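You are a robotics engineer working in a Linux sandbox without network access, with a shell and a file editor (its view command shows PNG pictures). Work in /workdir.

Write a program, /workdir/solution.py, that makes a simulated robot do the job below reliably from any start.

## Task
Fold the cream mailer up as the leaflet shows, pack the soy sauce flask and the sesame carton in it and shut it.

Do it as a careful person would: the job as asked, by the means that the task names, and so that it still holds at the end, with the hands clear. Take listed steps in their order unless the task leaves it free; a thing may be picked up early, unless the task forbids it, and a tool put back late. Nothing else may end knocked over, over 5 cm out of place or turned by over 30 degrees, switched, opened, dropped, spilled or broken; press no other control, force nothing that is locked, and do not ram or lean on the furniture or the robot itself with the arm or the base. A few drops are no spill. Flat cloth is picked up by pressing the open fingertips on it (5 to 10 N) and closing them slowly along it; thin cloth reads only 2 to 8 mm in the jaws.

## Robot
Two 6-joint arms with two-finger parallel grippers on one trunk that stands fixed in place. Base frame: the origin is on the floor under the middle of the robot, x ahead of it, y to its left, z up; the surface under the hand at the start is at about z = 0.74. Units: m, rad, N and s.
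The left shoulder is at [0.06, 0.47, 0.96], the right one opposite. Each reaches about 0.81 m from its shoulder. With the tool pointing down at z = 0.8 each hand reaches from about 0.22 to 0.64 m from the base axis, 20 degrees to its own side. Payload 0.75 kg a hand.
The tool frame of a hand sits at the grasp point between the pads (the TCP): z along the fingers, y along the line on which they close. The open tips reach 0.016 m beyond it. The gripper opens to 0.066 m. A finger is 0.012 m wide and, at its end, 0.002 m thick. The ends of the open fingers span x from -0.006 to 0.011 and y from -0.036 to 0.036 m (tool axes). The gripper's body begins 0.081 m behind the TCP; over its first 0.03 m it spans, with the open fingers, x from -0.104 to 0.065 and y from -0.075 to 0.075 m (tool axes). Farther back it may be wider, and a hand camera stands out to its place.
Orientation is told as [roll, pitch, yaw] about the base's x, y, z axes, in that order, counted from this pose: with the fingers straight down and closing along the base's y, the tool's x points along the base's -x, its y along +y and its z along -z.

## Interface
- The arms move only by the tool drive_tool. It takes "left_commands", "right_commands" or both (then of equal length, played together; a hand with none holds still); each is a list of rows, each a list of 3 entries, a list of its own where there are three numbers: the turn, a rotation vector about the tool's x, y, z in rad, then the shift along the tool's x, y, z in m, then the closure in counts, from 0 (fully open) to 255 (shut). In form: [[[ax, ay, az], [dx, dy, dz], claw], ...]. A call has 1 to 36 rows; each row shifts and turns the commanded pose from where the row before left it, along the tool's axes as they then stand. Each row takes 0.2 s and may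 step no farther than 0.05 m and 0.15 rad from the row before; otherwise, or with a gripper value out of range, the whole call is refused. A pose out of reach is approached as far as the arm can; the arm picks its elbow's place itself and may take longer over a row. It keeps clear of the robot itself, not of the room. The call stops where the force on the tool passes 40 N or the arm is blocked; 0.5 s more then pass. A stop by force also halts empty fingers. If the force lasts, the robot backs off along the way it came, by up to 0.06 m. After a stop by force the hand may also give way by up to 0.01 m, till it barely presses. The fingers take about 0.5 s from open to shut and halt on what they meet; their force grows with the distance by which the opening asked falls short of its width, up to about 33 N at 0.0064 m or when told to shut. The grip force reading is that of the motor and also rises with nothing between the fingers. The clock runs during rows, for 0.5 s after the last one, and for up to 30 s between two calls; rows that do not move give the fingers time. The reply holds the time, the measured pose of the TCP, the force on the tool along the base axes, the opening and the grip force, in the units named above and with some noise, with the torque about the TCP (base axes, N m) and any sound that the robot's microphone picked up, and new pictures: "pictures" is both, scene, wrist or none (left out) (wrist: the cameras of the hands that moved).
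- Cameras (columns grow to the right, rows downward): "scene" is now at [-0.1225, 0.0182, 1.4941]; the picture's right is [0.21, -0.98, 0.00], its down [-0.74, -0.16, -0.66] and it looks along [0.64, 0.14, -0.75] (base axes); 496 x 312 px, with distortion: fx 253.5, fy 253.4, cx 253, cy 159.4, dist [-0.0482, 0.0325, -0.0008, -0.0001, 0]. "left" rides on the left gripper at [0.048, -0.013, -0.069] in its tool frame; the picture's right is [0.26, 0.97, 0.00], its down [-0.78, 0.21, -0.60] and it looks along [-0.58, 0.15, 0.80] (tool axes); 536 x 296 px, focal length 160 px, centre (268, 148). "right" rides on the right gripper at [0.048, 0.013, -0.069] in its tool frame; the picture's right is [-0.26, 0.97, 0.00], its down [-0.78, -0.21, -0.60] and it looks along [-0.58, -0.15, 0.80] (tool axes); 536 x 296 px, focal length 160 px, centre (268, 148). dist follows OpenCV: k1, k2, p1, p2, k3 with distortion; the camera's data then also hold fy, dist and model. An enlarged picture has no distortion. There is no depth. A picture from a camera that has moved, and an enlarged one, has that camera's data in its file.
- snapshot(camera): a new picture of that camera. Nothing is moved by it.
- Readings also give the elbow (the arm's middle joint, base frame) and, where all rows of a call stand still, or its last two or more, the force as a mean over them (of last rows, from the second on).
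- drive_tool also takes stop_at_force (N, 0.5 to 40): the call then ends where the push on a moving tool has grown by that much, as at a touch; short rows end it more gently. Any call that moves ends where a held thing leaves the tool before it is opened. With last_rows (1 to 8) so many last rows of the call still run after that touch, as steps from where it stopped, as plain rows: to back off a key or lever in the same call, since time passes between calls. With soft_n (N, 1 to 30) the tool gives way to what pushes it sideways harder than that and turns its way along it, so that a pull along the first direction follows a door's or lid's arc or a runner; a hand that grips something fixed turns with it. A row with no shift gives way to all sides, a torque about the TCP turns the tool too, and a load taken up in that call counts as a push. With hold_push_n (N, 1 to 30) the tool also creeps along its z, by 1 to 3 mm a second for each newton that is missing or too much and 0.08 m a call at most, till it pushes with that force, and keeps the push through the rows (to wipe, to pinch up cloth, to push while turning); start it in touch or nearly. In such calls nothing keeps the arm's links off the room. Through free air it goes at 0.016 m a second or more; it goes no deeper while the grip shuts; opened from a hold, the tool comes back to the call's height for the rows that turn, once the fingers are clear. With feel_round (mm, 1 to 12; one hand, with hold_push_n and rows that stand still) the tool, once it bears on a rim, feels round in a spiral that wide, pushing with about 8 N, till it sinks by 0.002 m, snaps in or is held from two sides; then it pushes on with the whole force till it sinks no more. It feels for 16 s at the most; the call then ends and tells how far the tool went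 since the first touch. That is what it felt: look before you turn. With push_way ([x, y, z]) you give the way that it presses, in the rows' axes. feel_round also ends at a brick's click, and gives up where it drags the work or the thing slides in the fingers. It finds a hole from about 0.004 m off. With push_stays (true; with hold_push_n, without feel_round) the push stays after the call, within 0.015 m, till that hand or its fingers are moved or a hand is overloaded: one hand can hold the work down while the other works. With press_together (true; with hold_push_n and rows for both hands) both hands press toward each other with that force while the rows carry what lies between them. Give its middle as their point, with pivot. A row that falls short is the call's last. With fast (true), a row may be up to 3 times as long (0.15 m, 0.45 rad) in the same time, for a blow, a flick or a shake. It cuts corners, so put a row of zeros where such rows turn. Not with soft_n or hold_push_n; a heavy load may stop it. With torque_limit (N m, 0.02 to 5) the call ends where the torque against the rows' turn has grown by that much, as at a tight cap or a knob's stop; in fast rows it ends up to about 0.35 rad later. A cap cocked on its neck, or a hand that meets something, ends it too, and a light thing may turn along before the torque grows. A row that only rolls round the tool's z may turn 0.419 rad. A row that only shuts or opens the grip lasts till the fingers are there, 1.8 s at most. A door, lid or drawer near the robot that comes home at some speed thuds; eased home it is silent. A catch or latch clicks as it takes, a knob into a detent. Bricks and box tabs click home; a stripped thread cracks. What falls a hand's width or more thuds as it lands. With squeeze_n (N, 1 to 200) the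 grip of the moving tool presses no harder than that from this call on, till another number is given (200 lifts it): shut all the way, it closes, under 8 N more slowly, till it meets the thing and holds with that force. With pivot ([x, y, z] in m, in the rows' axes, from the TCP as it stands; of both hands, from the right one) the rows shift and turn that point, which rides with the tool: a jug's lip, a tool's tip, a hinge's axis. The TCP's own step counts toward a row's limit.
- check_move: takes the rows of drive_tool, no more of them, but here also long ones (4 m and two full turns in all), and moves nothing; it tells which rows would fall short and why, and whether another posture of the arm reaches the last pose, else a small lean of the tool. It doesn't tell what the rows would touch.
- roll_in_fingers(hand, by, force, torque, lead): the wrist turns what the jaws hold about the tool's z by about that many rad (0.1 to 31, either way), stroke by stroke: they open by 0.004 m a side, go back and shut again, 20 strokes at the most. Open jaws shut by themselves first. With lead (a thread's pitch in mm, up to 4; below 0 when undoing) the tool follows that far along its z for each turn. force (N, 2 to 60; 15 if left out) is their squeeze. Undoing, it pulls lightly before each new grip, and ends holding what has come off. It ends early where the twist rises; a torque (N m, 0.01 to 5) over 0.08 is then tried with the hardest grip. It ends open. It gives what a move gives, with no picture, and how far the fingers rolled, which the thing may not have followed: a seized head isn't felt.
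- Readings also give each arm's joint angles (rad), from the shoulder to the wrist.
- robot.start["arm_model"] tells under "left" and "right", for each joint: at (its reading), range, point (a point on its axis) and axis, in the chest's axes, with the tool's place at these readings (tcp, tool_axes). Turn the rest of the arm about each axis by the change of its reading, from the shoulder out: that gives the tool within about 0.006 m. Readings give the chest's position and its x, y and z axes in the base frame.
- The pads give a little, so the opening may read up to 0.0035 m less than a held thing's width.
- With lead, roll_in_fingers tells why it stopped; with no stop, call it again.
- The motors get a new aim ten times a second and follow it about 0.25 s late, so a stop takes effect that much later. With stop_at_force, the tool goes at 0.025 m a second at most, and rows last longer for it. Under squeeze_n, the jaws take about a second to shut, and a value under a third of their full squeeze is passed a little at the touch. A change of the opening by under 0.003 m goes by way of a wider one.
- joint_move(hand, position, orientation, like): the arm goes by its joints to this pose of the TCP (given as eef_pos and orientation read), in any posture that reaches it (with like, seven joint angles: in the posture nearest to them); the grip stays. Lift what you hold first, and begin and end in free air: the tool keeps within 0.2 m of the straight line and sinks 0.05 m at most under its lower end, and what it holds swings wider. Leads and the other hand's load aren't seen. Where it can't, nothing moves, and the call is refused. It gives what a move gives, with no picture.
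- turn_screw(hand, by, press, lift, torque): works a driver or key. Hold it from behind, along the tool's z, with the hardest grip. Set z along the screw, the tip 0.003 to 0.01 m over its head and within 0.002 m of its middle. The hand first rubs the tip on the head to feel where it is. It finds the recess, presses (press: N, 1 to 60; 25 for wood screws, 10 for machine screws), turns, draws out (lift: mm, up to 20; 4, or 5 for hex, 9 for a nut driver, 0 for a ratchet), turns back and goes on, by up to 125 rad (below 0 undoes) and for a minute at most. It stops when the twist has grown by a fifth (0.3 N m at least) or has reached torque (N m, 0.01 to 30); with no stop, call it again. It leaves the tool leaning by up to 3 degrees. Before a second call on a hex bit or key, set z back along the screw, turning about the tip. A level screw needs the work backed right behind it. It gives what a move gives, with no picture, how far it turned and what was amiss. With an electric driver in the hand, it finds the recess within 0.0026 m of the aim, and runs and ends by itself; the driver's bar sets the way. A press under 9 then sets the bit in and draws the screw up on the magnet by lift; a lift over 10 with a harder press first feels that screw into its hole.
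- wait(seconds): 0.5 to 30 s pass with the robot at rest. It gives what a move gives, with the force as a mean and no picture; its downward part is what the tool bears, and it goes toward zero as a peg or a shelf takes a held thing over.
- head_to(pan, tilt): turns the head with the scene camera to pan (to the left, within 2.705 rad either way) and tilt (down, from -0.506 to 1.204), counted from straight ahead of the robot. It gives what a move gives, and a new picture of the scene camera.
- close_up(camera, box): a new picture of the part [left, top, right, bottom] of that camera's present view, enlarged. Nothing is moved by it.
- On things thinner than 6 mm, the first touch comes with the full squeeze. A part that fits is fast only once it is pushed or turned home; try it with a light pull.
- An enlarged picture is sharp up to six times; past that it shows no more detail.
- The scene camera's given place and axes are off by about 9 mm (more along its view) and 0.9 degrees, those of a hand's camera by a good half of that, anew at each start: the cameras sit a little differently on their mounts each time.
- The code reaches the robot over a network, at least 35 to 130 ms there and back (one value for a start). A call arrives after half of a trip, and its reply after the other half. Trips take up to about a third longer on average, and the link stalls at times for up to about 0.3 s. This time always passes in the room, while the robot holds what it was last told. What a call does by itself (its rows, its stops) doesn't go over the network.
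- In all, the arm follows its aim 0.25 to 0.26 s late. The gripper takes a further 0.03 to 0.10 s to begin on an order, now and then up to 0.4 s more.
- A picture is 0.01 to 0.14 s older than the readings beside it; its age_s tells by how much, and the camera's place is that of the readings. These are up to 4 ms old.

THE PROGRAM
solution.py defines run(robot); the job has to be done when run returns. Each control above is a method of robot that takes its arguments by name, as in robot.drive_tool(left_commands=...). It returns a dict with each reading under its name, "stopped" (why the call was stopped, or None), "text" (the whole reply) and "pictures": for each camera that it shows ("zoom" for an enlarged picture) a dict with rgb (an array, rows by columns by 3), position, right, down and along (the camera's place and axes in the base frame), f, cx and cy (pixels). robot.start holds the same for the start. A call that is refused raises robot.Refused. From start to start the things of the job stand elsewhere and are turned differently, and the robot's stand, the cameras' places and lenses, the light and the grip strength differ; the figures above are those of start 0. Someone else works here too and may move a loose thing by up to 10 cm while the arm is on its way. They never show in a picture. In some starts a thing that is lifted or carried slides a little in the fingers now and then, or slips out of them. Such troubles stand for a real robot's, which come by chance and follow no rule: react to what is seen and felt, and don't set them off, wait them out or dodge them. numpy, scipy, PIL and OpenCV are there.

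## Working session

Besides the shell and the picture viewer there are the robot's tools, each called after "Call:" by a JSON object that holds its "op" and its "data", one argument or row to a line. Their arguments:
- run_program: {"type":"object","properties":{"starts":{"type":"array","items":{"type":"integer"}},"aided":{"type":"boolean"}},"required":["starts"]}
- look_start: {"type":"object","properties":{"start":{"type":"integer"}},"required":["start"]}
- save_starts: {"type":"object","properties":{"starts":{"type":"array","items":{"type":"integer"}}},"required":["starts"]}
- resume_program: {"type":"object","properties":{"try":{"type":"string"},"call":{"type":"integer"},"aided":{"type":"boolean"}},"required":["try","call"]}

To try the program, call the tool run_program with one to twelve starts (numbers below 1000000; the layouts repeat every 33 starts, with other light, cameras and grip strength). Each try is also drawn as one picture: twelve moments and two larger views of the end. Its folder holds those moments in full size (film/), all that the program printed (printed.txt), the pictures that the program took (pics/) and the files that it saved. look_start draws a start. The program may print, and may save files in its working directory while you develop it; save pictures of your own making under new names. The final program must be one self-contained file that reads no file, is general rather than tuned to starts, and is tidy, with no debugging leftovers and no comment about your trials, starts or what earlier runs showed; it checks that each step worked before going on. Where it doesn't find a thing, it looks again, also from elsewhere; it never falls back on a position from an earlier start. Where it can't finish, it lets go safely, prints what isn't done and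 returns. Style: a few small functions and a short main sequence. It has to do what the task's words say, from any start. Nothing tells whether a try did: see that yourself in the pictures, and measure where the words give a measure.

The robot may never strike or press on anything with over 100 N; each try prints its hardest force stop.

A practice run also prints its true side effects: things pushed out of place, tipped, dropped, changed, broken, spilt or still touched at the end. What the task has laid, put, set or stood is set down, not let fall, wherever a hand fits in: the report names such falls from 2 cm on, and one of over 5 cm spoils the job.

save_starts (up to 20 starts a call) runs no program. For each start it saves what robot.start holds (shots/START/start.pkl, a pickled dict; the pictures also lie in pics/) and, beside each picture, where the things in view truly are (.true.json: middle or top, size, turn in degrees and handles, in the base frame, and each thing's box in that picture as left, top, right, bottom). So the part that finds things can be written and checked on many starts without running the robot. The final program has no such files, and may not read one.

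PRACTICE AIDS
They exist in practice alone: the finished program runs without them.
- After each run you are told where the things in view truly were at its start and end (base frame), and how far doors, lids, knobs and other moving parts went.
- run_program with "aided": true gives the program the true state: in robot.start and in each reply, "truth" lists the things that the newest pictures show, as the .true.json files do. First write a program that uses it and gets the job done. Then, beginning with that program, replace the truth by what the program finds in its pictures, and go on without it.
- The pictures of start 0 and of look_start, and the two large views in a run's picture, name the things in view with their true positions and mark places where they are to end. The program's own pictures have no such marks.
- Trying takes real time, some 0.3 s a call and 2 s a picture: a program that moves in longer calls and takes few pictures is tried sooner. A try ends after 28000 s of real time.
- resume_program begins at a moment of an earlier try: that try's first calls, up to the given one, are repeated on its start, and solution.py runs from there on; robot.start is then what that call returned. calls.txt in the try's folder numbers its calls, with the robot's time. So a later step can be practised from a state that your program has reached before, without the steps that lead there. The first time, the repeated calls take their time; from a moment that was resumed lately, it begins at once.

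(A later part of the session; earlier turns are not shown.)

Call:
{"op": "resume_program", "data": {
  "try": "runs/006_start1",
  "call": 35,
  "aided": true
}}

```text
start 1: the program ran to its end; ended at 135 s after 43 calls; force stops 0; side effects: mailer back is still touched; picture: runs/011_start1/film.png
truly, at the start (base frame, m): cream mailer middle [0.362, 0.128, 0.741], turned -91.0 degrees; soy sauce flask middle [0.405, -0.341, 0.759], turned 124.0 degrees; cream mailer inside top [0.366, 0.128, 0.743], turned -91.0 degrees; sesame carton middle [0.357, -0.268, 0.758], turned 117.0 degrees; cream mailer front wall middle [0.269, 0.129, 0.741], turned to 0.0 degrees (shut 90.0, open 0.0); cream mailer right outer wall middle [0.36, -0.004, 0.741], turned to -0.0 degrees (shut 90.0, open 0.0); cream mailer back wall middle [0.454, 0.127, 0.741], turned to -0.0 degrees (shut 90.0, open 0.0); cream mailer right front ear middle [0.269, 0.008, 0.741], turned to -0.0 degrees (shut 90.0, open 0.0); cream mailer right wall top middle [0.36, -0.041, 0.741], turned to 0.0 degrees (shut 90.0, open 0.0); cream mailer right back ear middle [0.452, 0.006, 0.741], turned to 0.0 degrees (shut 90.0, open 0.0); cream mailer left outer wall middle [0.363, 0.26, 0.741], turned to -0.0 degrees (shut 90.0, open 0.0); cream mailer left front ear middle [0.272, 0.25, 0.741], turned to -0.0 degrees (shut 90.0, open 0.0); yellow board middle [0.384, -0.304, 0.744], turned 121.0 degrees; cream mailer left back ear middle [0.454, 0.249, 0.741], turned to 0.0 degrees (shut 90.0, open 0.0); cream mailer right inner wall middle [0.36, -0.077, 0.741], turned to 0.0 degrees (shut 90.0, open 0.0); cream mailer left wall top middle [0.363, 0.297, 0.741], turned to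 0.0 degrees (shut 90.0, open 0.0)
truly, at the end (base frame, m): cream mailer middle [0.363, 0.129, 0.742], turned -90.0 degrees; soy sauce flask middle [0.405, -0.341, 0.759], turned 124.0 degrees; cream mailer inside top [0.367, 0.129, 0.743], turned -90.0 degrees; sesame carton middle [0.357, -0.268, 0.758], turned 117.0 degrees; cream mailer left back ear middle [0.455, 0.244, 0.758], turned to 38.2 degrees (shut 90.0, open 0.0); cream mailer back wall middle [0.456, 0.129, 0.741], turned to 0.0 degrees (shut 90.0, open 0.0); cream mailer right back ear middle [0.454, 0.007, 0.742], turned to 0.1 degrees (shut 90.0, open 0.0); cream mailer lid middle [0.547, 0.128, 0.741], turned to 0.0 degrees (shut 90.0, open 0.0); cream mailer right lid wing middle [0.546, 0.016, 0.742], turned to 0.1 degrees (shut 90.0, open 0.0); cream mailer left outer wall middle [0.364, 0.261, 0.742], turned to 0.0 degrees (shut 90.0, open 0.0); cream mailer left lid wing middle [0.548, 0.24, 0.742], turned to 0.1 degrees (shut 90.0, open 0.0); cream mailer right outer wall middle [0.362, -0.003, 0.742], turned to 0.0 degrees (shut 90.0, open 0.0); cream mailer left wall top middle [0.364, 0.298, 0.742], turned to -0.0 degrees (shut 90.0, open 0.0); cream mailer right wall top middle [0.362, -0.04, 0.742], turned to -0.0 degrees (shut 90.0, open 0.0); cream mailer left inner wall middle [0.365, 0.334, 0.742], turned to -0.0 degrees (shut 90.0, open 0.0); cream mailer right inner wall middle [0.362, -0.076, 0.742], turned to -0.0 degrees (shut 90.0, open 0.0)
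truly, parts that move: cream mailer front wall turns from 90 (shut) to 0 (open) degrees: 0 at the start, 0 to 0 on the way, 0 at the end; cream mailer right outer wall turns from 90 (shut) to 0 (open) degrees: -0 at the start, -0 to -0 on the way, 0 at the end; cream mailer back wall turns from 90 (shut) to 0 (open) degrees: -0 at the start, -0 to -0 on the way, 0 at the end; cream mailer right front ear turns from 90 (shut) to 0 (open) degrees: -0 at the start, -0 to -0 on the way, -0 at the end; cream mailer right wall top turns from 90 (shut) to 0 (open) degrees: 0 at the start, 0 to 0 on the way, -0 at the end; cream mailer right back ear turns from 90 (shut) to 0 (open) degrees: 0 at the start, 0 to 0.1 on the way, 0.1 at the end; cream mailer left outer wall turns from 90 (shut) to 0 (open) degrees: -0 at the start, -0 to -0 on the way, 0 at the end; cream mailer left front ear turns from 90 (shut) to 0 (open) degrees: -0 at the start, -0 to -0 on the way, -0 at the end
to 90 |  @[0.363, 0.129, 0.742] -90.0 0 left back ear=92 | L [86.8 77.8 68.9] [-0.7  1.5 -4.7] R [ 97.2 -40.    2.1] [-2.6 -2.9 11.2] []
rel |  @[0.363, 0.129, 0.742] -90.0 0 left back ear=45 | L [ 83.9 112.3  40.8] [-3.6  0.5  3.1] R [ 97.2 -39.9   2.1] [-2.6 -2.8 11.4] []
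to 90 |  @[0.363, 0.129, 0.742] -90.0 0 left back ear=94 | L [86.2 77.2 68.5] [-0.8  0.8 -3.9] R [ 97.2 -39.9   2.1] [-2.  -2.6 12. ] []
rel |  @[0.363, 0.129, 0.742] -90.0 0 left back ear=47 | L [ 83.3 113.8  41.3] [-3.6 -0.4  2.6] R [ 97.3 -39.9   2.1] [-2.4 -3.7 13.1] []
to 90 |  @[0.363, 0.129, 0.742] -90.0 0 left back ear=94 | L [86.  77.1 68.3] [ 0.2  0.5 -5.2] R [ 97.3 -39.8   2.1] [-2.7 -2.8 12.2] []
rel |  @[0.363, 0.129, 0.742] -90.0 0 left back ear=56 | L [ 82.9 112.9  40.4] [-3.3  1.7  3.6] R [ 97.6 -39.6   2.1] [-2.1 -1.9 11.8] []
to 165 |  @[0.363, 0.129, 0.742] -90.0 0 left back ear=168 | L [86.3 38.2 40.8] [-4.2  2.4  3.3] R [ 97.6 -39.6   2.1] [-1.4 -0.7 10.9] []
rel |  @[0.363, 0.129, 0.742] -90.0 0 left back ear=86 | L [ 84.  113.7  39.5] [-4.4  0.4  2.5] R [ 97.6 -39.6   2.1] [-2.4 -2.5 11.1] []
back 80 |  @[0.363, 0.129, 0.742] -90.0 0 left back ear=76 | L [ 85.1 103.1  39.2] [ 5.8 -5.1 -2.9] R [ 97.6 -39.6   2.1] [-1.5 -1.5 11.4] []
rel |  @[0.363, 0.129, 0.742] -90.0 0 left back ear=76 | L [86.3 81.1 39.8] [-5.5  3.8  2.1] R [ 97.6 -39.6   2.1] [-1.4 -1.1 11.6] []
back 70 |  @[0.363, 0.129, 0.742] -90.0 0 left back ear=65 | L [ 84.8 109.6  36.7] [ 5.7 -4.5 -3.1] R [ 97.6 -39.6   2.1] [-2.1 -1.9 11.1] []
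rel |  @[0.363, 0.129, 0.742] -90.0 0 left back ear=66 | L [86.4 81.5 39.3] [-5.2  4.5  1. ] R [ 97.8 -39.6   2.1] [-1.9 -1.1 11.4] []
back 50 |  @[0.363, 0.129, 0.742] -90.0 0 left back ear=48 | L [ 83.9 120.6  31.9] [ 6.4 -4.9 -3.1] R [ 97.8 -39.6   2.1] [-1.5 -2.1 10.6] []
rel |  @[0.363, 0.129, 0.742] -90.0 0 left back ear=66 | L [85.5 81.5 39.4] [-6.   4.5  1.4] R [ 97.8 -39.6   2.1] [-2.  -1.1 10.5] []
back 30 |  @[0.363, 0.129, 0.742] -90.0 0 left back ear=28 | L [ 84.6 130.2  22.2] [ 0.7 -1.1  2.4] R [ 97.8 -39.6   2.1] [-1.7 -1.2 10.8] []
rel |  @[0.363, 0.129, 0.742] -90.0 0 left back ear=59 | L [86.1 81.7 39.6] [-5.4  4.4  1.6] R [ 97.8 -39.6   2.1] [-1.2 -1.  12. ] []
back 10 |  @[0.363, 0.129, 0.742] -90.0 0 left back ear=8 | L [ 85.2 134.3   9.2] [ 0.2 -1.   2.5] R [ 97.8 -39.6   2.1] [-2.  -1.4 11. ] []
rel |  @[0.363, 0.129, 0.742] -90.0 0 left back ear=38 | L [85.8 81.5 40.2] [-4.8  4.7  0.7] R [ 97.8 -39.6   2.1] [-1.4 -0.4 11.2] []
```

```bash
cd /workdir; cut -c1-70 runs/011_start1/printed.txt
```

```text
to 90 |  @[0.363, 0.129, 0.742] -90.0 0 left back ear=92 | L [86.8 77.
rel |  @[0.363, 0.129, 0.742] -90.0 0 left back ear=45 | L [ 83.9 112.
to 90 |  @[0.363, 0.129, 0.742] -90.0 0 left back ear=94 | L [86.2 77.
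rel |  @[0.363, 0.129, 0.742] -90.0 0 left back ear=47 | L [ 83.3 113.
to 90 |  @[0.363, 0.129, 0.742] -90.0 0 left back ear=94 | L [86.  77.
rel |  @[0.363, 0.129, 0.742] -90.0 0 left back ear=56 | L [ 82.9 112.
to 165 |  @[0.363, 0.129, 0.742] -90.0 0 left back ear=168 | L [86.3 3
rel |  @[0.363, 0.129, 0.742] -90.0 0 left back ear=86 | L [ 84.  113.
back 80 |  @[0.363, 0.129, 0.742] -90.0 0 left back ear=76 | L [ 85.1 
rel |  @[0.363, 0.129, 0.742] -90.0 0 left back ear=76 | L [86.3 81.1 
back 70 |  @[0.363, 0.129, 0.742] -90.0 0 left back ear=65 | L [ 84.8 
rel |  @[0.363, 0.129, 0.742] -90.0 0 left back ear=66 | L [86.4 81.5 
back 50 |  @[0.363, 0.129, 0.742] -90.0 0 left back ear=48 | L [ 83.9 
rel |  @[0.363, 0.129, 0.742] -90.0 0 left back ear=66 | L [85.5 81.5 
back 30 |  @[0.363, 0.129, 0.742] -90.0 0 left back ear=28 | L [ 84.6 
rel |  @[0.363, 0.129, 0.742] -90.0 0 left back ear=59 | L [86.1 81.7 
back 10 |  @[0.363, 0.129, 0.742] -90.0 0 left back ear=8 | L [ 85.2 1
rel |  @[0.363, 0.129, 0.742] -90.0 0 left back ear=38 | L [85.8 81.5 
```

```bash
cd /workdir; ls; ls dev; wc -l dev/*.py; cat build.sh; cat dev/head.py dev/model.py
```

```text
build.sh
dev
mont.py
pics
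runs
shots
solution.py
start0
an2.py
arm.py
base.py
blob.py
calib.py
dbg.py
e1.py
e2.py
e3.py
e4.py
e5.py
e6.py
fit0.py
head.py
lib.py
model.py
state.py
tools.py
vision.py
   48 dev/an2.py
  190 dev/arm.py
   37 dev/base.py
    3 dev/blob.py
  103 dev/calib.py
   37 dev/dbg.py
   37 dev/e1.py
   15 dev/e2.py
   19 dev/e3.py
    3 dev/e4.py
   20 dev/e5.py
   21 dev/e6.py
   41 dev/fit0.py
   84 dev/head.py
    3 dev/lib.py
   73 dev/model.py
    1 dev/state.py
    5 dev/tools.py
   90 dev/vision.py
  830 total
#!/bin/bash
cd /workdir/dev; cat head.py model.py vision.py arm.py calib.py "$@" > ../solution.py
import cv2
import numpy as np
from scipy.optimize import least_squares
from scipy.spatial.transform import Rotation

TABLE = 0.74
UP = np.array([0.0, 0.0, 1.0])
DOWN = np.diag([-1.0, 1.0, -1.0])
SIDES = {'left': 1, 'right': -1}


class Failed(Exception):
    """A step did not work and cannot be mended."""


# ---------------------------------------------------------------- geometry

def unit(v):
    v = np.asarray(v, float)
    return v / np.linalg.norm(v)


def turn(rotvec):
    return cv2.Rodrigues(np.asarray(rotvec, float))[0]


def rotvec(R):
    return Rotation.from_matrix(R).as_rotvec()


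def rx(a):
    c, s = np.cos(a), np.sin(a)
    return np.array([[1, 0, 0], [0, c, -s], [0, s, c]])


def ry(a):
    c, s = np.cos(a), np.sin(a)
    return np.array([[c, 0, s], [0, 1, 0], [-s, 0, c]])


def rz(a):
    c, s = np.cos(a), np.sin(a)
    return np.array([[c, -s, 0], [s, c, 0], [0, 0, 1]])


def frame(R=np.eye(3), p=(0, 0, 0)):
    T = np.eye(4)
    T[:3, :3], T[:3, 3] = R, p
    return T


def apply(T, points):
    return np.asarray(points, float) @ T[:3, :3].T + T[:3, 3]


def planar(x, y, heading):
    return frame(rz(heading), (x, y, TABLE))


def tool(p, along, camera_side):
    """Fingertip pose at p: the fingers point `along`, the hand's camera lies toward `camera_side`."""
    z = unit(along)
    x = unit(camera_side - z * np.dot(camera_side, z))
    return frame(np.column_stack([x, np.cross(z, x), z]), p)


def shifted(T, by):
    return frame(T[:3, :3], T[:3, 3] + by)


def between(A, B, t):
    R = A[:3, :3] @ turn(t * rotvec(A[:3, :3].T @ B[:3, :3]))
    return frame(R, A[:3, 3] + t * (B[:3, 3] - A[:3, 3]))


def gap(A, B):
    return np.linalg.norm(A[:3, 3] - B[:3, 3]), np.linalg.norm(rotvec(A[:3, :3].T @ B[:3, :3]))


def lean(degrees, toward):
    """A direction that leans this far from straight down, toward the given bearing (degrees)."""
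    a, b = np.radians(degrees), np.radians(toward)
    return np.array([np.sin(a) * np.cos(b), np.sin(a) * np.sin(b), -np.cos(a)])


# ---------------------------------------------------------------- the mailer
# Its frame: origin on the table under the floor's middle, x toward the lid, y to the left, z up.

def mirrored(outline):
    return [(x, -y) for x, y in reversed(outline)]


def whole(half):
    return half + mirrored(half)


def make_panels():
    """name: (parent, a point on the crease, the crease's axis, outline in the flat blank)"""
    ear = [(0.0622, 0.095), (0.0622, 0.145), (0.0664, 0.1494), (0.1074, 0.1494), (0.1216, 0.1246), (0.1234, 0.095)]
    panels = {
        'floor': (None, (0, 0), (1, 0), whole([(-0.059, 0.0982), (0.059, 0.0982)])),
        'front': ('floor', (-0.059, 0), (0, 1),
                  whole([(-0.1146, 0.002), (-0.118, 0.008), (-0.1254, 0.011), (-0.1254, 0.095), (-0.059, 0.095)])),
        'back': ('floor', (0.059, 0), (0, -1), whole([(0.059, 0.095), (0.1259, 0.095)])),
        'lid': ('back', (0.1259, 0), (0, -1), whole([(0.1259, 0.087), (0.2406, 0.087)])),
        'flap': ('lid', (0.2406, 0), (0, -1), whole([(0.2406, 0.0822), (0.2806, 0.0822), (0.2886, 0.0802), (0.295, 0.076),
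                                                     (0.2994, 0.0698), (0.3016, 0.0602)])),
    }
    for side, s in SIDES.items():
        for name, parent, y, outline in (
            ('front ear', 'front', 0.095, [(-x, y) for x, y in reversed(ear)]),
            ('back ear', 'back', 0.095, ear),
            ('outer', 'floor', 0.0982, [(-0.0595, 0.0982), (-0.0603, 0.1653), (0.0603, 0.1653), (0.0595, 0.0982)]),
            ('top', side + ' outer', 0.1653, [(-0.0559, 0.1653), (-0.0558, 0.1722), (0.0558, 0.1722), (0.0559, 0.1653)]),
            ('inner', side + ' top', 0.1722, [(-0.0558, 0.1722), (-0.0532, 0.2362), (0.0532, 0.2362), (0.0558, 0.1722)]),
            ('wing', 'lid', 0.087, [(0.1292, 0.087), (0.1306, 0.0966), (0.134, 0.105), (0.141, 0.1154), (0.151, 0.1256),
                                    (0.1674, 0.138), (0.1776, 0.1446), (0.214, 0.1446), (0.2346, 0.087)]),
        ):
            panels[f'{side} {name}'] = parent, (0, s * y), (s, 0), outline if s > 0 else mirrored(outline)
    return panels


def within(outline, point):
    return cv2.pointPolygonTest(np.float32(outline) * 1000, tuple(1000.0 * np.asarray(point)), False) >= 0


def make_rim(step=0.006):
    """Points on the blank's free edges and slots: (panel, point, outward normal)."""
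    slots = [[(x + dx, y + dy) for dx, dy in ((-0.0125, -0.0026), (0.0125, -0.0026), (0.0125, 0.0026), (-0.0125, 0.0026))]
             for x in (-0.031, 0.031) for y in (-0.0916, 0.0916)]
    rim = []
    for name, loop in [(name, panel[3]) for name, panel in PANELS.items()] + [('slot', slot) for slot in slots]:
        loop = np.array(loop)
        for a, b in zip(loop, np.roll(loop, -1, 0)):
            length = np.linalg.norm(b - a)
            normal = np.array([a[1] - b[1], b[0] - a[0]]) / length
            count = int(length / step + 0.3)
            for t in (np.arange(count) + 0.5) / max(count, 1):
                p = a + t * (b - a)
                if name == 'slot' or not any(within(panel[3], p + 0.004 * normal) for panel in PANELS.values()):
                    rim.append(('floor' if name == 'slot' else name, p, normal))
    return rim


CARD = 0.003
PANELS = make_panels()
RIM = make_rim()


def folded(angles):
    """For each panel, the transform from the flat blank to where it is with the creases at these angles (degrees)."""
    frames = {None: np.eye(4)}
    for name, (parent, point, axis, _) in PANELS.items():
        R, p = turn(np.radians(angles.get(name, 0)) * np.array([*axis, 0])), np.array([*point, CARD / 2])
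        frames[name] = frames[parent] @ frame(R, p - R @ p)
    return frames
```

```bash
cd /workdir; cat dev/vision.py dev/arm.py
```

```text
# ---------------------------------------------------------------- cameras

class Camera:
    """A picture with the pose and lens that it was taken with."""

    def __init__(self, picture, pose=None):
        self.rgb = picture['rgb']
        self.size = np.array(self.rgb.shape[1::-1])
        self.focal = np.array([picture['f'], picture.get('fy', picture['f'])])
        self.centre = np.array([picture['cx'], picture['cy']])
        self.dist = picture.get('dist')
        axes = np.column_stack([picture['right'], picture['down'], picture['along']])
        self.pose = frame(Rotation.from_matrix(axes).as_matrix(), picture['position']) if pose is None else pose

    def project(self, points, pose=None):
        pose = self.pose if pose is None else pose
        d = (np.asarray(points, float) - pose[:3, 3]) @ pose[:3, :3]
        xy = d[..., :2] / np.maximum(d[..., 2:], 0.01)
        if self.dist is not None:
            r2 = np.minimum((xy ** 2).sum(-1, keepdims=True), 3)
            xy = xy * (1 + self.dist[0] * r2 + self.dist[1] * r2 ** 2)
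        return xy * self.focal + self.centre

    def sees(self, pixels, margin=3):
        return np.all((pixels > margin) & (pixels < self.size - 1 - margin), -1)

    def sample(self, pixels):
        return cv2.remap(self.rgb.astype(np.float32), np.float32(pixels), None, cv2.INTER_LINEAR)


def find_edges(camera, pose, points, tangents, outward, reach):
    """Where the card's bright edge lies near each model point: pixels, their normals, and which were found."""
    pixels = camera.project(points, pose)
    along = camera.project(points + 0.001 * tangents, pose) - pixels
    normals = along[:, ::-1] * (-1, 1) / np.maximum(np.linalg.norm(along, axis=1, keepdims=True), 1e-9)
    normals *= np.sign(((camera.project(points + 0.001 * outward, pose) - pixels) * normals).sum(1, keepdims=True))
    steps = np.arange(-reach - 3, reach + 3.01, 0.5)
    colours = camera.sample(pixels[:, None] + steps[None, :, None] * normals[:, None])
    drop = cv2.GaussianBlur(colours[:, :-2, 2] - colours[:, 2:, 2], (5, 1), 1.0)
    k, i = drop[:, 5:-5].argmax(1) + 5, np.arange(len(points))
    before, peak, after = drop[i, k - 1], drop[i, k], drop[i, k + 1]
    offset = steps[k + 1] + 0.5 * np.clip(0.5 * (before - after) / np.minimum(before - 2 * peak + after, -1e-6), -1, 1)
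    found = pixels + offset[:, None] * normals
    beyond = colours[i, np.minimum(k + 7, len(steps) - 1)].max(1)
    return found, normals, (peak > 10) & (beyond > 45) & camera.sees(found)


def flat_rim(T):
    """The flat blank's edge points, their tangents and outward normals, for the mailer pose T."""
    points = apply(T, [(*p, CARD) for _, p, _ in RIM])
    outward = np.array([(*n, 0) for _, _, n in RIM]) @ T[:3, :3].T
    return points, np.cross(UP, outward), outward


def fit_rim(cameras, model, x, spread, reaches):
    """Adjust the parameters x so that the model's edges lie on those in the pictures.

    model(x) gives, for each picture, the camera's pose and the edge points, tangents and normals.
    Returns x and, for each picture, how many points fit."""
    origin = np.array(x, float)
    for reach in reaches:
        found = [find_edges(c, *m, reach) for c, m in zip(cameras, model(x))]

        def misses(x):
            return [((c.project(m[1][ok], m[0]) - pixels[ok]) * normals[ok]).sum(1)
                    for c, m, (pixels, normals, ok) in zip(cameras, model(x), found)]

        def costs(x):
            miss = np.concatenate(misses(x)) / (reach / 5)
            return np.r_[np.sign(miss) * np.sqrt(np.log1p(miss ** 2)), (x - origin) / spread]

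        x = least_squares(costs, x, x_scale=spread, max_nfev=8).x
    return x, [int((np.abs(m) < 0.8).sum()) for m in misses(x)]


def nudged(pose, x):
    return frame(turn(x[3:6]) @ pose[:3, :3], pose[:3, 3] + x[:3])


def locate_camera(camera, mailer):
    """The pose of a hand camera that sees the flat blank, and how many edge points fit it."""
    rim, best = flat_rim(mailer), (0, camera.pose)
    for guess in np.r_[np.zeros((1, 3)), 0.06 * np.eye(3), -0.06 * np.eye(3)]:
        x, (count,) = fit_rim([camera], lambda x: [(nudged(camera.pose, x), *rim)], np.r_[0, 0, 0, guess],
                              np.array([0.01] * 3 + [0.04] * 3), (20, 12, 8, 5, 3, 2))
        if count > best[0]:
            best = count, nudged(camera.pose, x)
    return best


# ---------------------------------------------------------------- arms

TIP = 0.016
WRIST_TO_TIP = 0.1997 + TIP
UPPER, UPPER_BEND, FOREARM = np.hypot(0.3, 0.05955), np.arctan2(0.05955, 0.3), 0.3
FLANGE = np.array([[0, 0, 1], [0, 1, 0], [-1, 0, 0.0]])
LOW = np.array([-3.0, -1.78, 0.06, -3.0, -1.80, -3.0])
HIGH = np.array([3.0, 1.19, 3.07, 3.0, 2.16, 3.0])
FRICTION = np.radians([0.1, 0.8, 0.5, 0.25, 0.2, 0.3])
SAG = np.radians([0.0, 0.15, 0.11, 0.7, 0.7, 0.0])
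OPEN, SHUT = 0, 255


def forward(shoulder, q):
    """Fingertip pose, elbow and wrist for the joint angles q."""
    R1 = rz(q[0]) @ ry(q[1])
    R2 = R1 @ ry(q[2] - np.pi / 2)
    elbow = shoulder + R1 @ (0.05955, 0, 0.3)
    wrist = elbow + R2[:, 0] * FOREARM
    R = R2 @ rx(q[3]) @ ry(q[4]) @ rx(q[5]) @ FLANGE
    return frame(R, wrist + R[:, 2] * WRIST_TO_TIP), elbow, wrist


def inverse(shoulder, T):
    """The postures that give the fingertip pose T, joint limits aside."""
    d = T[:3, 3] - T[:3, 2] * WRIST_TO_TIP - shoulder
    span = np.linalg.norm(d)
    if span > UPPER + FOREARM - 0.004:
        return []
    q0 = np.arctan2(d[1], d[0])
    lift = np.arctan2(d[2], np.hypot(d[0], d[1])) + np.arccos((UPPER ** 2 + span ** 2 - FOREARM ** 2) / (2 * UPPER * span))
    bend = np.pi - np.arccos((UPPER ** 2 + FOREARM ** 2 - span ** 2) / (2 * UPPER * FOREARM))
    q1 = np.pi / 2 - lift - UPPER_BEND
    q2 = bend - lift + np.pi / 2 - q1
    M = (rz(q0) @ ry(q1 + q2 - np.pi / 2)).T @ T[:3, :3] @ FLANGE.T
    pitch = np.arccos(np.clip(M[0, 0], -1, 1))
    return [np.array([q0, q1, q2, np.arctan2(s * M[1, 0], -s * M[2, 0]), s * pitch, np.arctan2(s * M[0, 1], s * M[0, 2])])
            for s in (1, -1)]


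def gravity(q):
    """The torque that the arm's weight puts on each joint."""
    T, elbow, wrist = forward(np.zeros(3), q)
    across, along = rz(q[0])[:, 1], unit(wrist - elbow)
    hand = 0.81 * (T[:3, :3] @ (-0.018, 0, 0.095))
    fore = 0.73 * 0.185 * along + 0.81 * (wrist - elbow) + hand
    upper = 0.79 * 0.65 * elbow + 1.54 * elbow + fore
    pitch_axis = turn(along * q[3]) @ across
    return -9.81 * np.array([0] + [axis @ np.cross(m, UP) for axis, m in
                                   ((across, upper), (across, fore), (along, hand), (pitch_axis, hand))] + [0])


class Arm:
    """One arm with its calibration, its last readings and its standing command."""

    def __init__(self, name, reading):
        self.name, self.side = name, SIDES[name]
        self.shoulder = np.array([0.06, 0.47 * self.side, 0.96])
        self.signs = np.array([-self.side, 1, 1, -self.side, 1, -self.side])
        self.errors = np.zeros(15)      # joint zeros, shoulder shift, camera shift, camera turn
        self.grip = OPEN
        self.read(reading)
        T = forward(self.shoulder, self.q)[0]
        self.mount = np.linalg.inv(T) @ Camera(reading['pictures'][name]).pose
        self.command = self.q.copy()
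        self.lead = np.zeros(6)
        self.aim = self.pose

    def read(self, reading):
        self.q = np.delete(reading[self.name + '_joint angles'], 2) * self.signs
        tcp = frame(Rotation.from_euler('xyz', reading[self.name + '_orientation']).as_matrix() @ DOWN, reading[self.name + '_eef_pos'])
        exact = inverse(self.shoulder, shifted(tcp, tcp[:3, 2] * TIP))
        if exact and abs(self.q[4]) > 0.15:
            self.q = min(exact, key=lambda q: np.abs(q - self.q).max())
        self.width = reading[self.name + '_grip_width']
        self.force = np.array(reading[self.name + '_ft_force'])

    def pose_at(self, q, errors=None):
        errors = self.errors if errors is None else errors
        return forward(self.shoulder + errors[6:9], q + errors[:6])[0]

    def camera_at(self, q, errors=None):
        errors = self.errors if errors is None else errors
        return self.pose_at(q, errors) @ self.mount @ frame(turn(errors[12:]), errors[9:12])

    @property
    def pose(self):
        return self.pose_at(self.q)

    def postures(self, T):
        """The readings, within the joints' limits, at which the fingertips are truly at T."""
        found = [q - self.errors[:6] for q in inverse(self.shoulder + self.errors[6:9], T)]
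        return [q for q in found if np.all(q > LOW) and np.all(q < HIGH)]

    def posture(self, T, near):
        found = self.postures(T)
        if not found:
            raise Failed(f'the {self.name} arm cannot reach {T[:3, 3].round(3)}')
        return min(found, key=lambda q: np.abs(q - near).sum())

    def rows(self, poses, grips):
        """Rows that take the fingertips through the poses, leading each joint by its friction and sag."""
        rows, last = [], self.posture(self.aim, self.q)
        for T, grip in zip(poses, grips):
            q = self.posture(T, last)
            if np.abs(q - last).max() > 1.5:
                raise Failed(f'the {self.name} wrist would have to flip')
            self.lead = np.clip(self.lead + 4 * (q - last), -FRICTION, FRICTION)
            rows.append(self.row_to(q + self.lead - SAG * gravity(q), grip))
            last, self.aim = q, T
        return rows

    def tcp(self, q):
        T = forward(self.shoulder, q)[0]
        return shifted(T, -TIP * T[:3, 2])

    def row_to(self, command, grip):
        step = np.linalg.inv(self.tcp(self.command)) @ self.tcp(command)
        self.command, self.grip = command, grip
        return [rotvec(step[:3, :3]).tolist(), step[:3, 3].tolist(), int(grip)]


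class Rig:
    """Both arms and the cameras."""

    def __init__(self, robot):
        self.robot = robot
        self.left, self.right = Arm('left', robot.start), Arm('right', robot.start)
        self.arms = (self.left, self.right)
        self.reply = robot.start

    def note(self, reply):
        self.reply = reply
        for arm in self.arms:
            arm.read(reply)
        return reply

    def jump(self, arm, T, posture=None):
        """Go by the joints, through free air."""
        q = arm.posture(T, arm.q) if posture is None else posture
        arm.lead = FRICTION * np.sign(q - arm.q)
        arm.command, arm.aim = q + arm.lead - SAG * gravity(q), T
        tcp = arm.tcp(arm.command)
        self.note(self.robot.joint_move(hand=arm.name, position=tcp[:3, 3].tolist(),
                                        orientation=Rotation.from_matrix(tcp[:3, :3] @ DOWN).as_euler('xyz').tolist(),
                                        like=np.insert(arm.command * arm.signs, 2, 0).tolist()))

    def play(self, rows):
        count = max(len(r) for r in rows.values())
        for i in range(0, count, 36):
            self.note(self.robot.drive_tool(**{arm.name + '_commands': r[i:i + 36] for arm, r in rows.items()}))
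            if self.reply['stopped']:
                raise Failed('a move was stopped: ' + str(self.reply['stopped']))

    def move(self, paths, step=0.02):
        """Take each arm through its way points, in step; a number among them sets the grip."""
        paths = {arm: list(path) for arm, path in paths.items()}
        legs = max(len(path) for path in paths.values())
        poses, grips = {arm: [arm.aim] for arm in paths}, {arm: [arm.grip] for arm in paths}
        for leg in range(legs):
            ends, count = {}, 1
            for arm, path in paths.items():
                item = path[leg] if leg < len(path) else poses[arm][-1]
                T, grip = item if isinstance(item, tuple) else (poses[arm][-1], item) if np.isscalar(item) else (item, grips[arm][-1])
                distance, angle = gap(poses[arm][-1], T)
                count = max(count, int(np.ceil(distance / step)), int(np.ceil(angle / 0.1)), int(np.ceil(abs(grip - grips[arm][-1]) / 90)))
                ends[arm] = poses[arm][-1], grips[arm][-1], T, grip
            for arm, (A, a, B, b) in ends.items():
                for t in np.arange(1, count + 1) / count:
                    poses[arm].append(between(A, B, t))
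                    grips[arm].append(round(a + t * (b - a)))
        self.play({arm: arm.rows(poses[arm][1:], grips[arm][1:]) for arm in paths})

    def settle(self, *arms, within=0.001):
        """Nudge the commands until the fingertips stand at their aims."""
        for _ in range(5):
            off = [arm for arm in arms if gap(arm.pose, arm.aim)[0] > within]
            if not off:
                return
            rows = {}
            for arm in off:
                q = arm.posture(arm.aim, arm.q)
                miss, strain = q - arm.q, arm.command - arm.q + SAG * gravity(q)
                moving = np.abs(miss) > np.radians([0.03, 0.05, 0.07, 0.2, 0.15, 0.5])
                strain = np.where(moving & (miss * strain < 0.6 * FRICTION * np.abs(miss)), 0.9 * FRICTION * np.sign(miss), strain)
                arm.lead = strain
                rows[arm] = [arm.row_to(q + strain - SAG * gravity(q), arm.grip)]
            self.play(rows)
```

```bash
cd /workdir; cat dev/calib.py dev/dbg.py dev/e6.py dev/lib.py dev/blob.py mont.py
```

```text
# ---------------------------------------------------------------- finding the blank, calibrating

def top_view(camera, corner, size, pixel, height):
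    """The picture laid out on a level plane: rows run along x, columns along y, from `corner`."""
    x, y = np.meshgrid(*(c + np.arange(0, s, pixel) for c, s in zip(corner, size)), indexing='ij')
    pixels = camera.project(np.dstack([x, y, np.full_like(x, height)]))
    return camera.sample(pixels), camera.sees(pixels, 0)


def search_blank(camera, pixel=0.004, radius=0.34):
    """The flat blank's best rough pose in a wide picture."""
    corner = np.array([-0.2, -0.8])
    view, seen = top_view(camera, corner, (1.3, 1.7), pixel, TABLE + CARD)
    bright = np.log(np.maximum(view[..., 2], 0.45 * np.percentile(view[seen][:, 2], 97)))
    best = -np.inf, None
    for heading in np.radians(np.arange(-90, 91, 2)):
        points, _, outward = flat_rim(planar(radius, radius, heading))
        kernel = np.zeros((int(2 * radius / pixel),) * 2, np.float32)
        for sign in (1, -1):
            np.add.at(kernel, tuple(np.round((points - sign * 0.006 * outward)[:, :2] / pixel).astype(int).T), sign)
        score = cv2.matchTemplate(np.float32(bright), kernel, cv2.TM_CCORR)
        if score.max() > best[0]:
            best = score.max(), planar(*(corner + radius + pixel * np.array(np.unravel_index(score.argmax(), score.shape))), heading)
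    return best[1]


def heading_of(T):
    return np.arctan2(T[1, 0], T[0, 0])


def zoom(rig, name, wide, points, margin=4):
    """An enlarged picture of the points, by the camera that took `wide`."""
    pixels = wide.project(points)
    low, high = pixels.min(0) - margin, pixels.max(0) + margin
    size = np.minimum(wide.size * max(((high - low) / wide.size).max(), 1 / 6), wide.size)
    low = np.clip((low + high - size) / 2, 0, wide.size - size)
    return Camera(rig.robot.close_up(camera=name, box=np.r_[low, low + size].astype(int).tolist())['pictures']['zoom'], wide.pose)


def find_blank(rig):
    """Aim the head at the blank and find its pose. It then serves to correct the scene camera's tilt and height."""
    wide = Camera(rig.robot.snapshot(camera='scene')['pictures']['scene'])
    mailer = search_blank(wide)
    d = mailer[:3, 3] - (0, 0.1, 0) - wide.pose[:3, 3]
    wide = Camera(rig.robot.head_to(pan=float(np.arctan2(d[1], d[0])), tilt=float(np.arctan2(-d[2], np.hypot(d[0], d[1]))))['pictures']['scene'])
    mailer = search_blank(wide)
    x, _ = fit_rim([wide], lambda x: [(wide.pose, *flat_rim(planar(*x)))], np.r_[mailer[:2, 3], heading_of(mailer)],
                   np.array([0.01, 0.01, 0.03]), (5, 3, 2))
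    mailer = planar(*x)
    rim = flat_rim(mailer)
    close = zoom(rig, 'scene', wide, rim[0])
    x, (count,) = fit_rim([close], lambda x: [(nudged(wide.pose, x), *rim)], np.zeros(6), np.array([0.01] * 3 + [0.02] * 3), (8, 5, 3, 2))
    print('blank', mailer[:2, 3], np.degrees(heading_of(mailer)), count, x)
    if count < 0.5 * len(RIM):
        raise Failed('the flat mailer was not found')
    wide.pose = nudged(wide.pose, x)
    rig.scene = wide
    return mailer


def viewpoints(arm, mailer):
    """Varied poses from which the hand's camera sees the blank."""
    centre = mailer[:3, 3]
    toward = unit((centre - arm.shoulder) * (1, 1, 0))
    across = np.cross(UP, toward)
    for lean, sway, roll, height in ((0.1, 0, 0, 0.10), (0.2, 0.5, -1.2, 0.07), (0.0, -0.5, 1.2, 0.07), (0.5, 0.45, 1.5, 0.07),
                                     (0.5, -0.45, -1.5, 0.07), (-0.2, 0, 0.7, 0.13), (0.35, 0, -0.5, 0.06)):
        along = unit(np.tan(lean) * toward + np.tan(sway) * across - UP)
        T = tool(centre + height * UP + 0.04 * toward, along, rz(roll) @ -toward)
        while not arm.postures(shifted(T, 0.03 * toward)):
            T = shifted(T, -0.01 * toward)
        yield T


def calibrate(rig, arm, mailer):
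    """Find the arm's joint zeros and its camera's seat from pictures of the flat blank."""
    views = []
    for T in viewpoints(arm, mailer):
        rig.jump(arm, T, max(arm.postures(T), key=lambda q: q[4]))
        camera = Camera(rig.robot.snapshot(camera=arm.name)['pictures'][arm.name])
        count, pose = locate_camera(camera, mailer)
        print(arm.name, np.degrees(arm.q).round(), count)
        if count > 60:
            views.append((arm.q, camera, pose))
    if len(views) < 4:
        raise Failed(f'the {arm.name} hand does not see the mailer')
    spread = np.r_[np.radians([1.5, 1, 1, 4, 2, 4]), [0.01] * 3, [0.004] * 3, [0.01] * 3]

    def costs(errors):
        misses = [np.linalg.inv(pose) @ arm.camera_at(q, errors) for q, _, pose in views]
        return np.concatenate([np.r_[m[:3, 3] / 0.0006, rotvec(m[:3, :3]) / 0.003] for m in misses] + [errors / spread])

    fit = least_squares(costs, np.zeros(15), x_scale=spread, loss='soft_l1')
    arm.errors = fit.x
    arm.aim = arm.pose
    print(np.degrees(fit.x[:6]), fit.x[6:12] * 1000, np.degrees(fit.x[12:]), np.sqrt(np.mean(fit.fun[:-15] ** 2)))


def park(rig, arm):
    T = tool((0.30, 0.45 * arm.side, 1.0), -UP, (-1, 0, 0))
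    rig.jump(arm, T, max(arm.postures(T), key=lambda q: q[4]))


import pickle, time
np.set_printoptions(precision=4, suppress=True, linewidth=200)
def show(rig, mailer, label='', pic=True, r=0.2):
    pts = apply(mailer, [(x, y, z) for x in (-0.1, 0.15) for y in (-r, r) for z in (0, 0.1)])
    wide = rig.scene
    pixels = wide.project(pts)
    low, high = pixels.min(0), pixels.max(0)
    size = np.minimum(wide.size * max(((high - low) / wide.size).max(), 1 / 6), wide.size)
    low = np.clip((low + high - size) / 2, 0, wide.size - size)
    rep = rig.robot.close_up(camera='scene', box=np.r_[low, low + size].astype(int).tolist())
    s = ''
    for t in rep.get('truth', []):
        if 'now' in t and abs(t['now']) > 0.5: s += ' %s=%.0f' % (t['name'][13:], t['now'])
        if t['name'] == 'cream mailer': s += ' @%s %s %s' % (t['centre'], t['yaw'], t['tilt'])
    inv = np.linalg.inv(mailer)
    print(label, '|', s, '| L', (1000 * (inv @ rig.left.pose)[:3, 3]).round(1), rig.left.force, 'R', (1000 * (inv @ rig.right.pose)[:3, 3]).round(1), rig.right.force, sounds(rig))
def sounds(rig):
    return [l for l in rig.reply['text'].split('\n') if not l.startswith(('t:', 'left_', 'right_', 'chest', 'head', 'left joints', 'right joints'))]
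def setup(robot):
    rig = Rig(robot)
    for arm in rig.arms: park(rig, arm)
    mailer = find_blank(rig)
    for arm in rig.arms:
        calibrate(rig, arm, mailer); park(rig, arm)
    return rig, mailer
def dump(rig, mailer, name='state.pkl', **more):
    print('STATE', name, 't', rig.reply['t'])
    pickle.dump(dict(arms=[a.__dict__ for a in rig.arms], scene=rig.scene.__dict__, mailer=mailer, **more), open(name, 'wb'))
def restore(robot, blob):
    import base64, zlib
    d = pickle.loads(zlib.decompress(base64.b64decode(blob)))
    rig = Rig.__new__(Rig); rig.robot = robot; rig.reply = robot.start
    rig.left, rig.right = Arm.__new__(Arm), Arm.__new__(Arm); rig.arms = (rig.left, rig.right)
    for a, s in zip(rig.arms, d['arms']): a.__dict__.update(s)
    rig.scene = Camera.__new__(Camera); rig.scene.__dict__.update(d['scene'])
    return rig, d['mailer'], d
def run(robot):
    rig, M, d = restore(robot, BLOB)
    L, R = rig.left, rig.right
    hold = lambda z: M @ tool((0.092, -0.05, z), lean(45, 70), np.array([-1.0, 0, 0]))
    lift = lambda y, z, t=55: M @ tool((0.085, y, z), lean(t, -90), np.array([-1.0, 0, 0])) @ frame(p=(0, -0.034, 0))
    rig.jump(R, hold(0.10)); rig.jump(L, lift(0.16, 0.10))
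    rig.move({R: [SHUT, hold(0.015), hold(-0.02)], L: [lift(0.16, 0.015), lift(0.16, 0.001)]})
    def arc(a, r, t=55): 
        b = np.radians(a); return lift(0.095 + r * np.cos(b), 0.0015 + r * np.sin(b), t)
    rig.move({L: [lift(0.146, 0.001), arc(5, 0.050), arc(10, 0.049), arc(20, 0.049), arc(30, 0.049), arc(20, 0.07), arc(2, 0.07), arc(1, 0.04)]})
    def go(top): rig.move({L: [arc(a, 0.04) for a in range(15, top + 1, 15)]}); show(rig, M, 'to %d' % top)
    def rel(top): rig.move({L: [arc(a, 0.04) for a in range(top - 15, 0, -15)]}); show(rig, M, 'rel')
    go(90); rel(90); go(90); rel(90); go(90); rig.robot.wait(seconds=30); rel(90)
    go(165); rel(165)
    rig.move({L: [arc(20, 0.08), arc(90, 0.08)]})
    def back(a):
        b = np.radians(a); return M @ tool((0.085, 0.095 + 0.04 * np.cos(b), 0.0015 + 0.04 * np.sin(b)), lean(-10, -90), np.array([-1.0, 0, 0]))
    rig.move({L: [(shifted(back(110), (0, 0, 0.05)), SHUT), back(110)]})
    for low in (80, 70, 50, 30, 10):
        rig.move({L: [back(a) for a in range(100, low - 1, -10)]}); show(rig, M, 'back %d' % low)
        rig.move({L: [back(a) for a in range(low, 111, 10)]}); show(rig, M, 'rel')
import sys,pickle,json,glob
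exec(''.join(open('/workdir/dev/'+f+'.py').read() for f in('head','model','vision','arm','calib')))
np.set_printoptions(precision=4,suppress=True,linewidth=200)
import sys,pickle,base64,zlib
d=pickle.load(open(sys.argv[1],'rb')); d['scene']['rgb']=None
open('/workdir/dev/state.py','w').write('BLOB=%r\n'%base64.b64encode(zlib.compress(pickle.dumps(d))).decode())
import sys, cv2, numpy as np
def mont(files,out,cols=2,scale=1.0):
    ims=[cv2.imread(f) for f in files]
    ims=[cv2.resize(i,None,fx=scale,fy=scale,interpolation=cv2.INTER_CUBIC if scale>1 else cv2.INTER_AREA) for i in ims]
    for i,f in zip(ims,files): cv2.putText(i,f.split('/')[-1][:-4],(3,12),0,0.4,(0,0,255),1)
    h=max(i.shape[0] for i in ims); w=max(i.shape[1] for i in ims)
    rows=(len(ims)+cols-1)//cols
    M=np.zeros((rows*h,cols*w,3),np.uint8)
    for k,i in enumerate(ims): M[k//cols*h:k//cols*h+i.shape[0],k%cols*w:k%cols*w+i.shape[1]]=i
    cv2.imwrite(out,M)
if __name__=='__main__':
    mont(sys.argv[4:],sys.argv[1],int(sys.argv[2]),float(sys.argv[3]))
```

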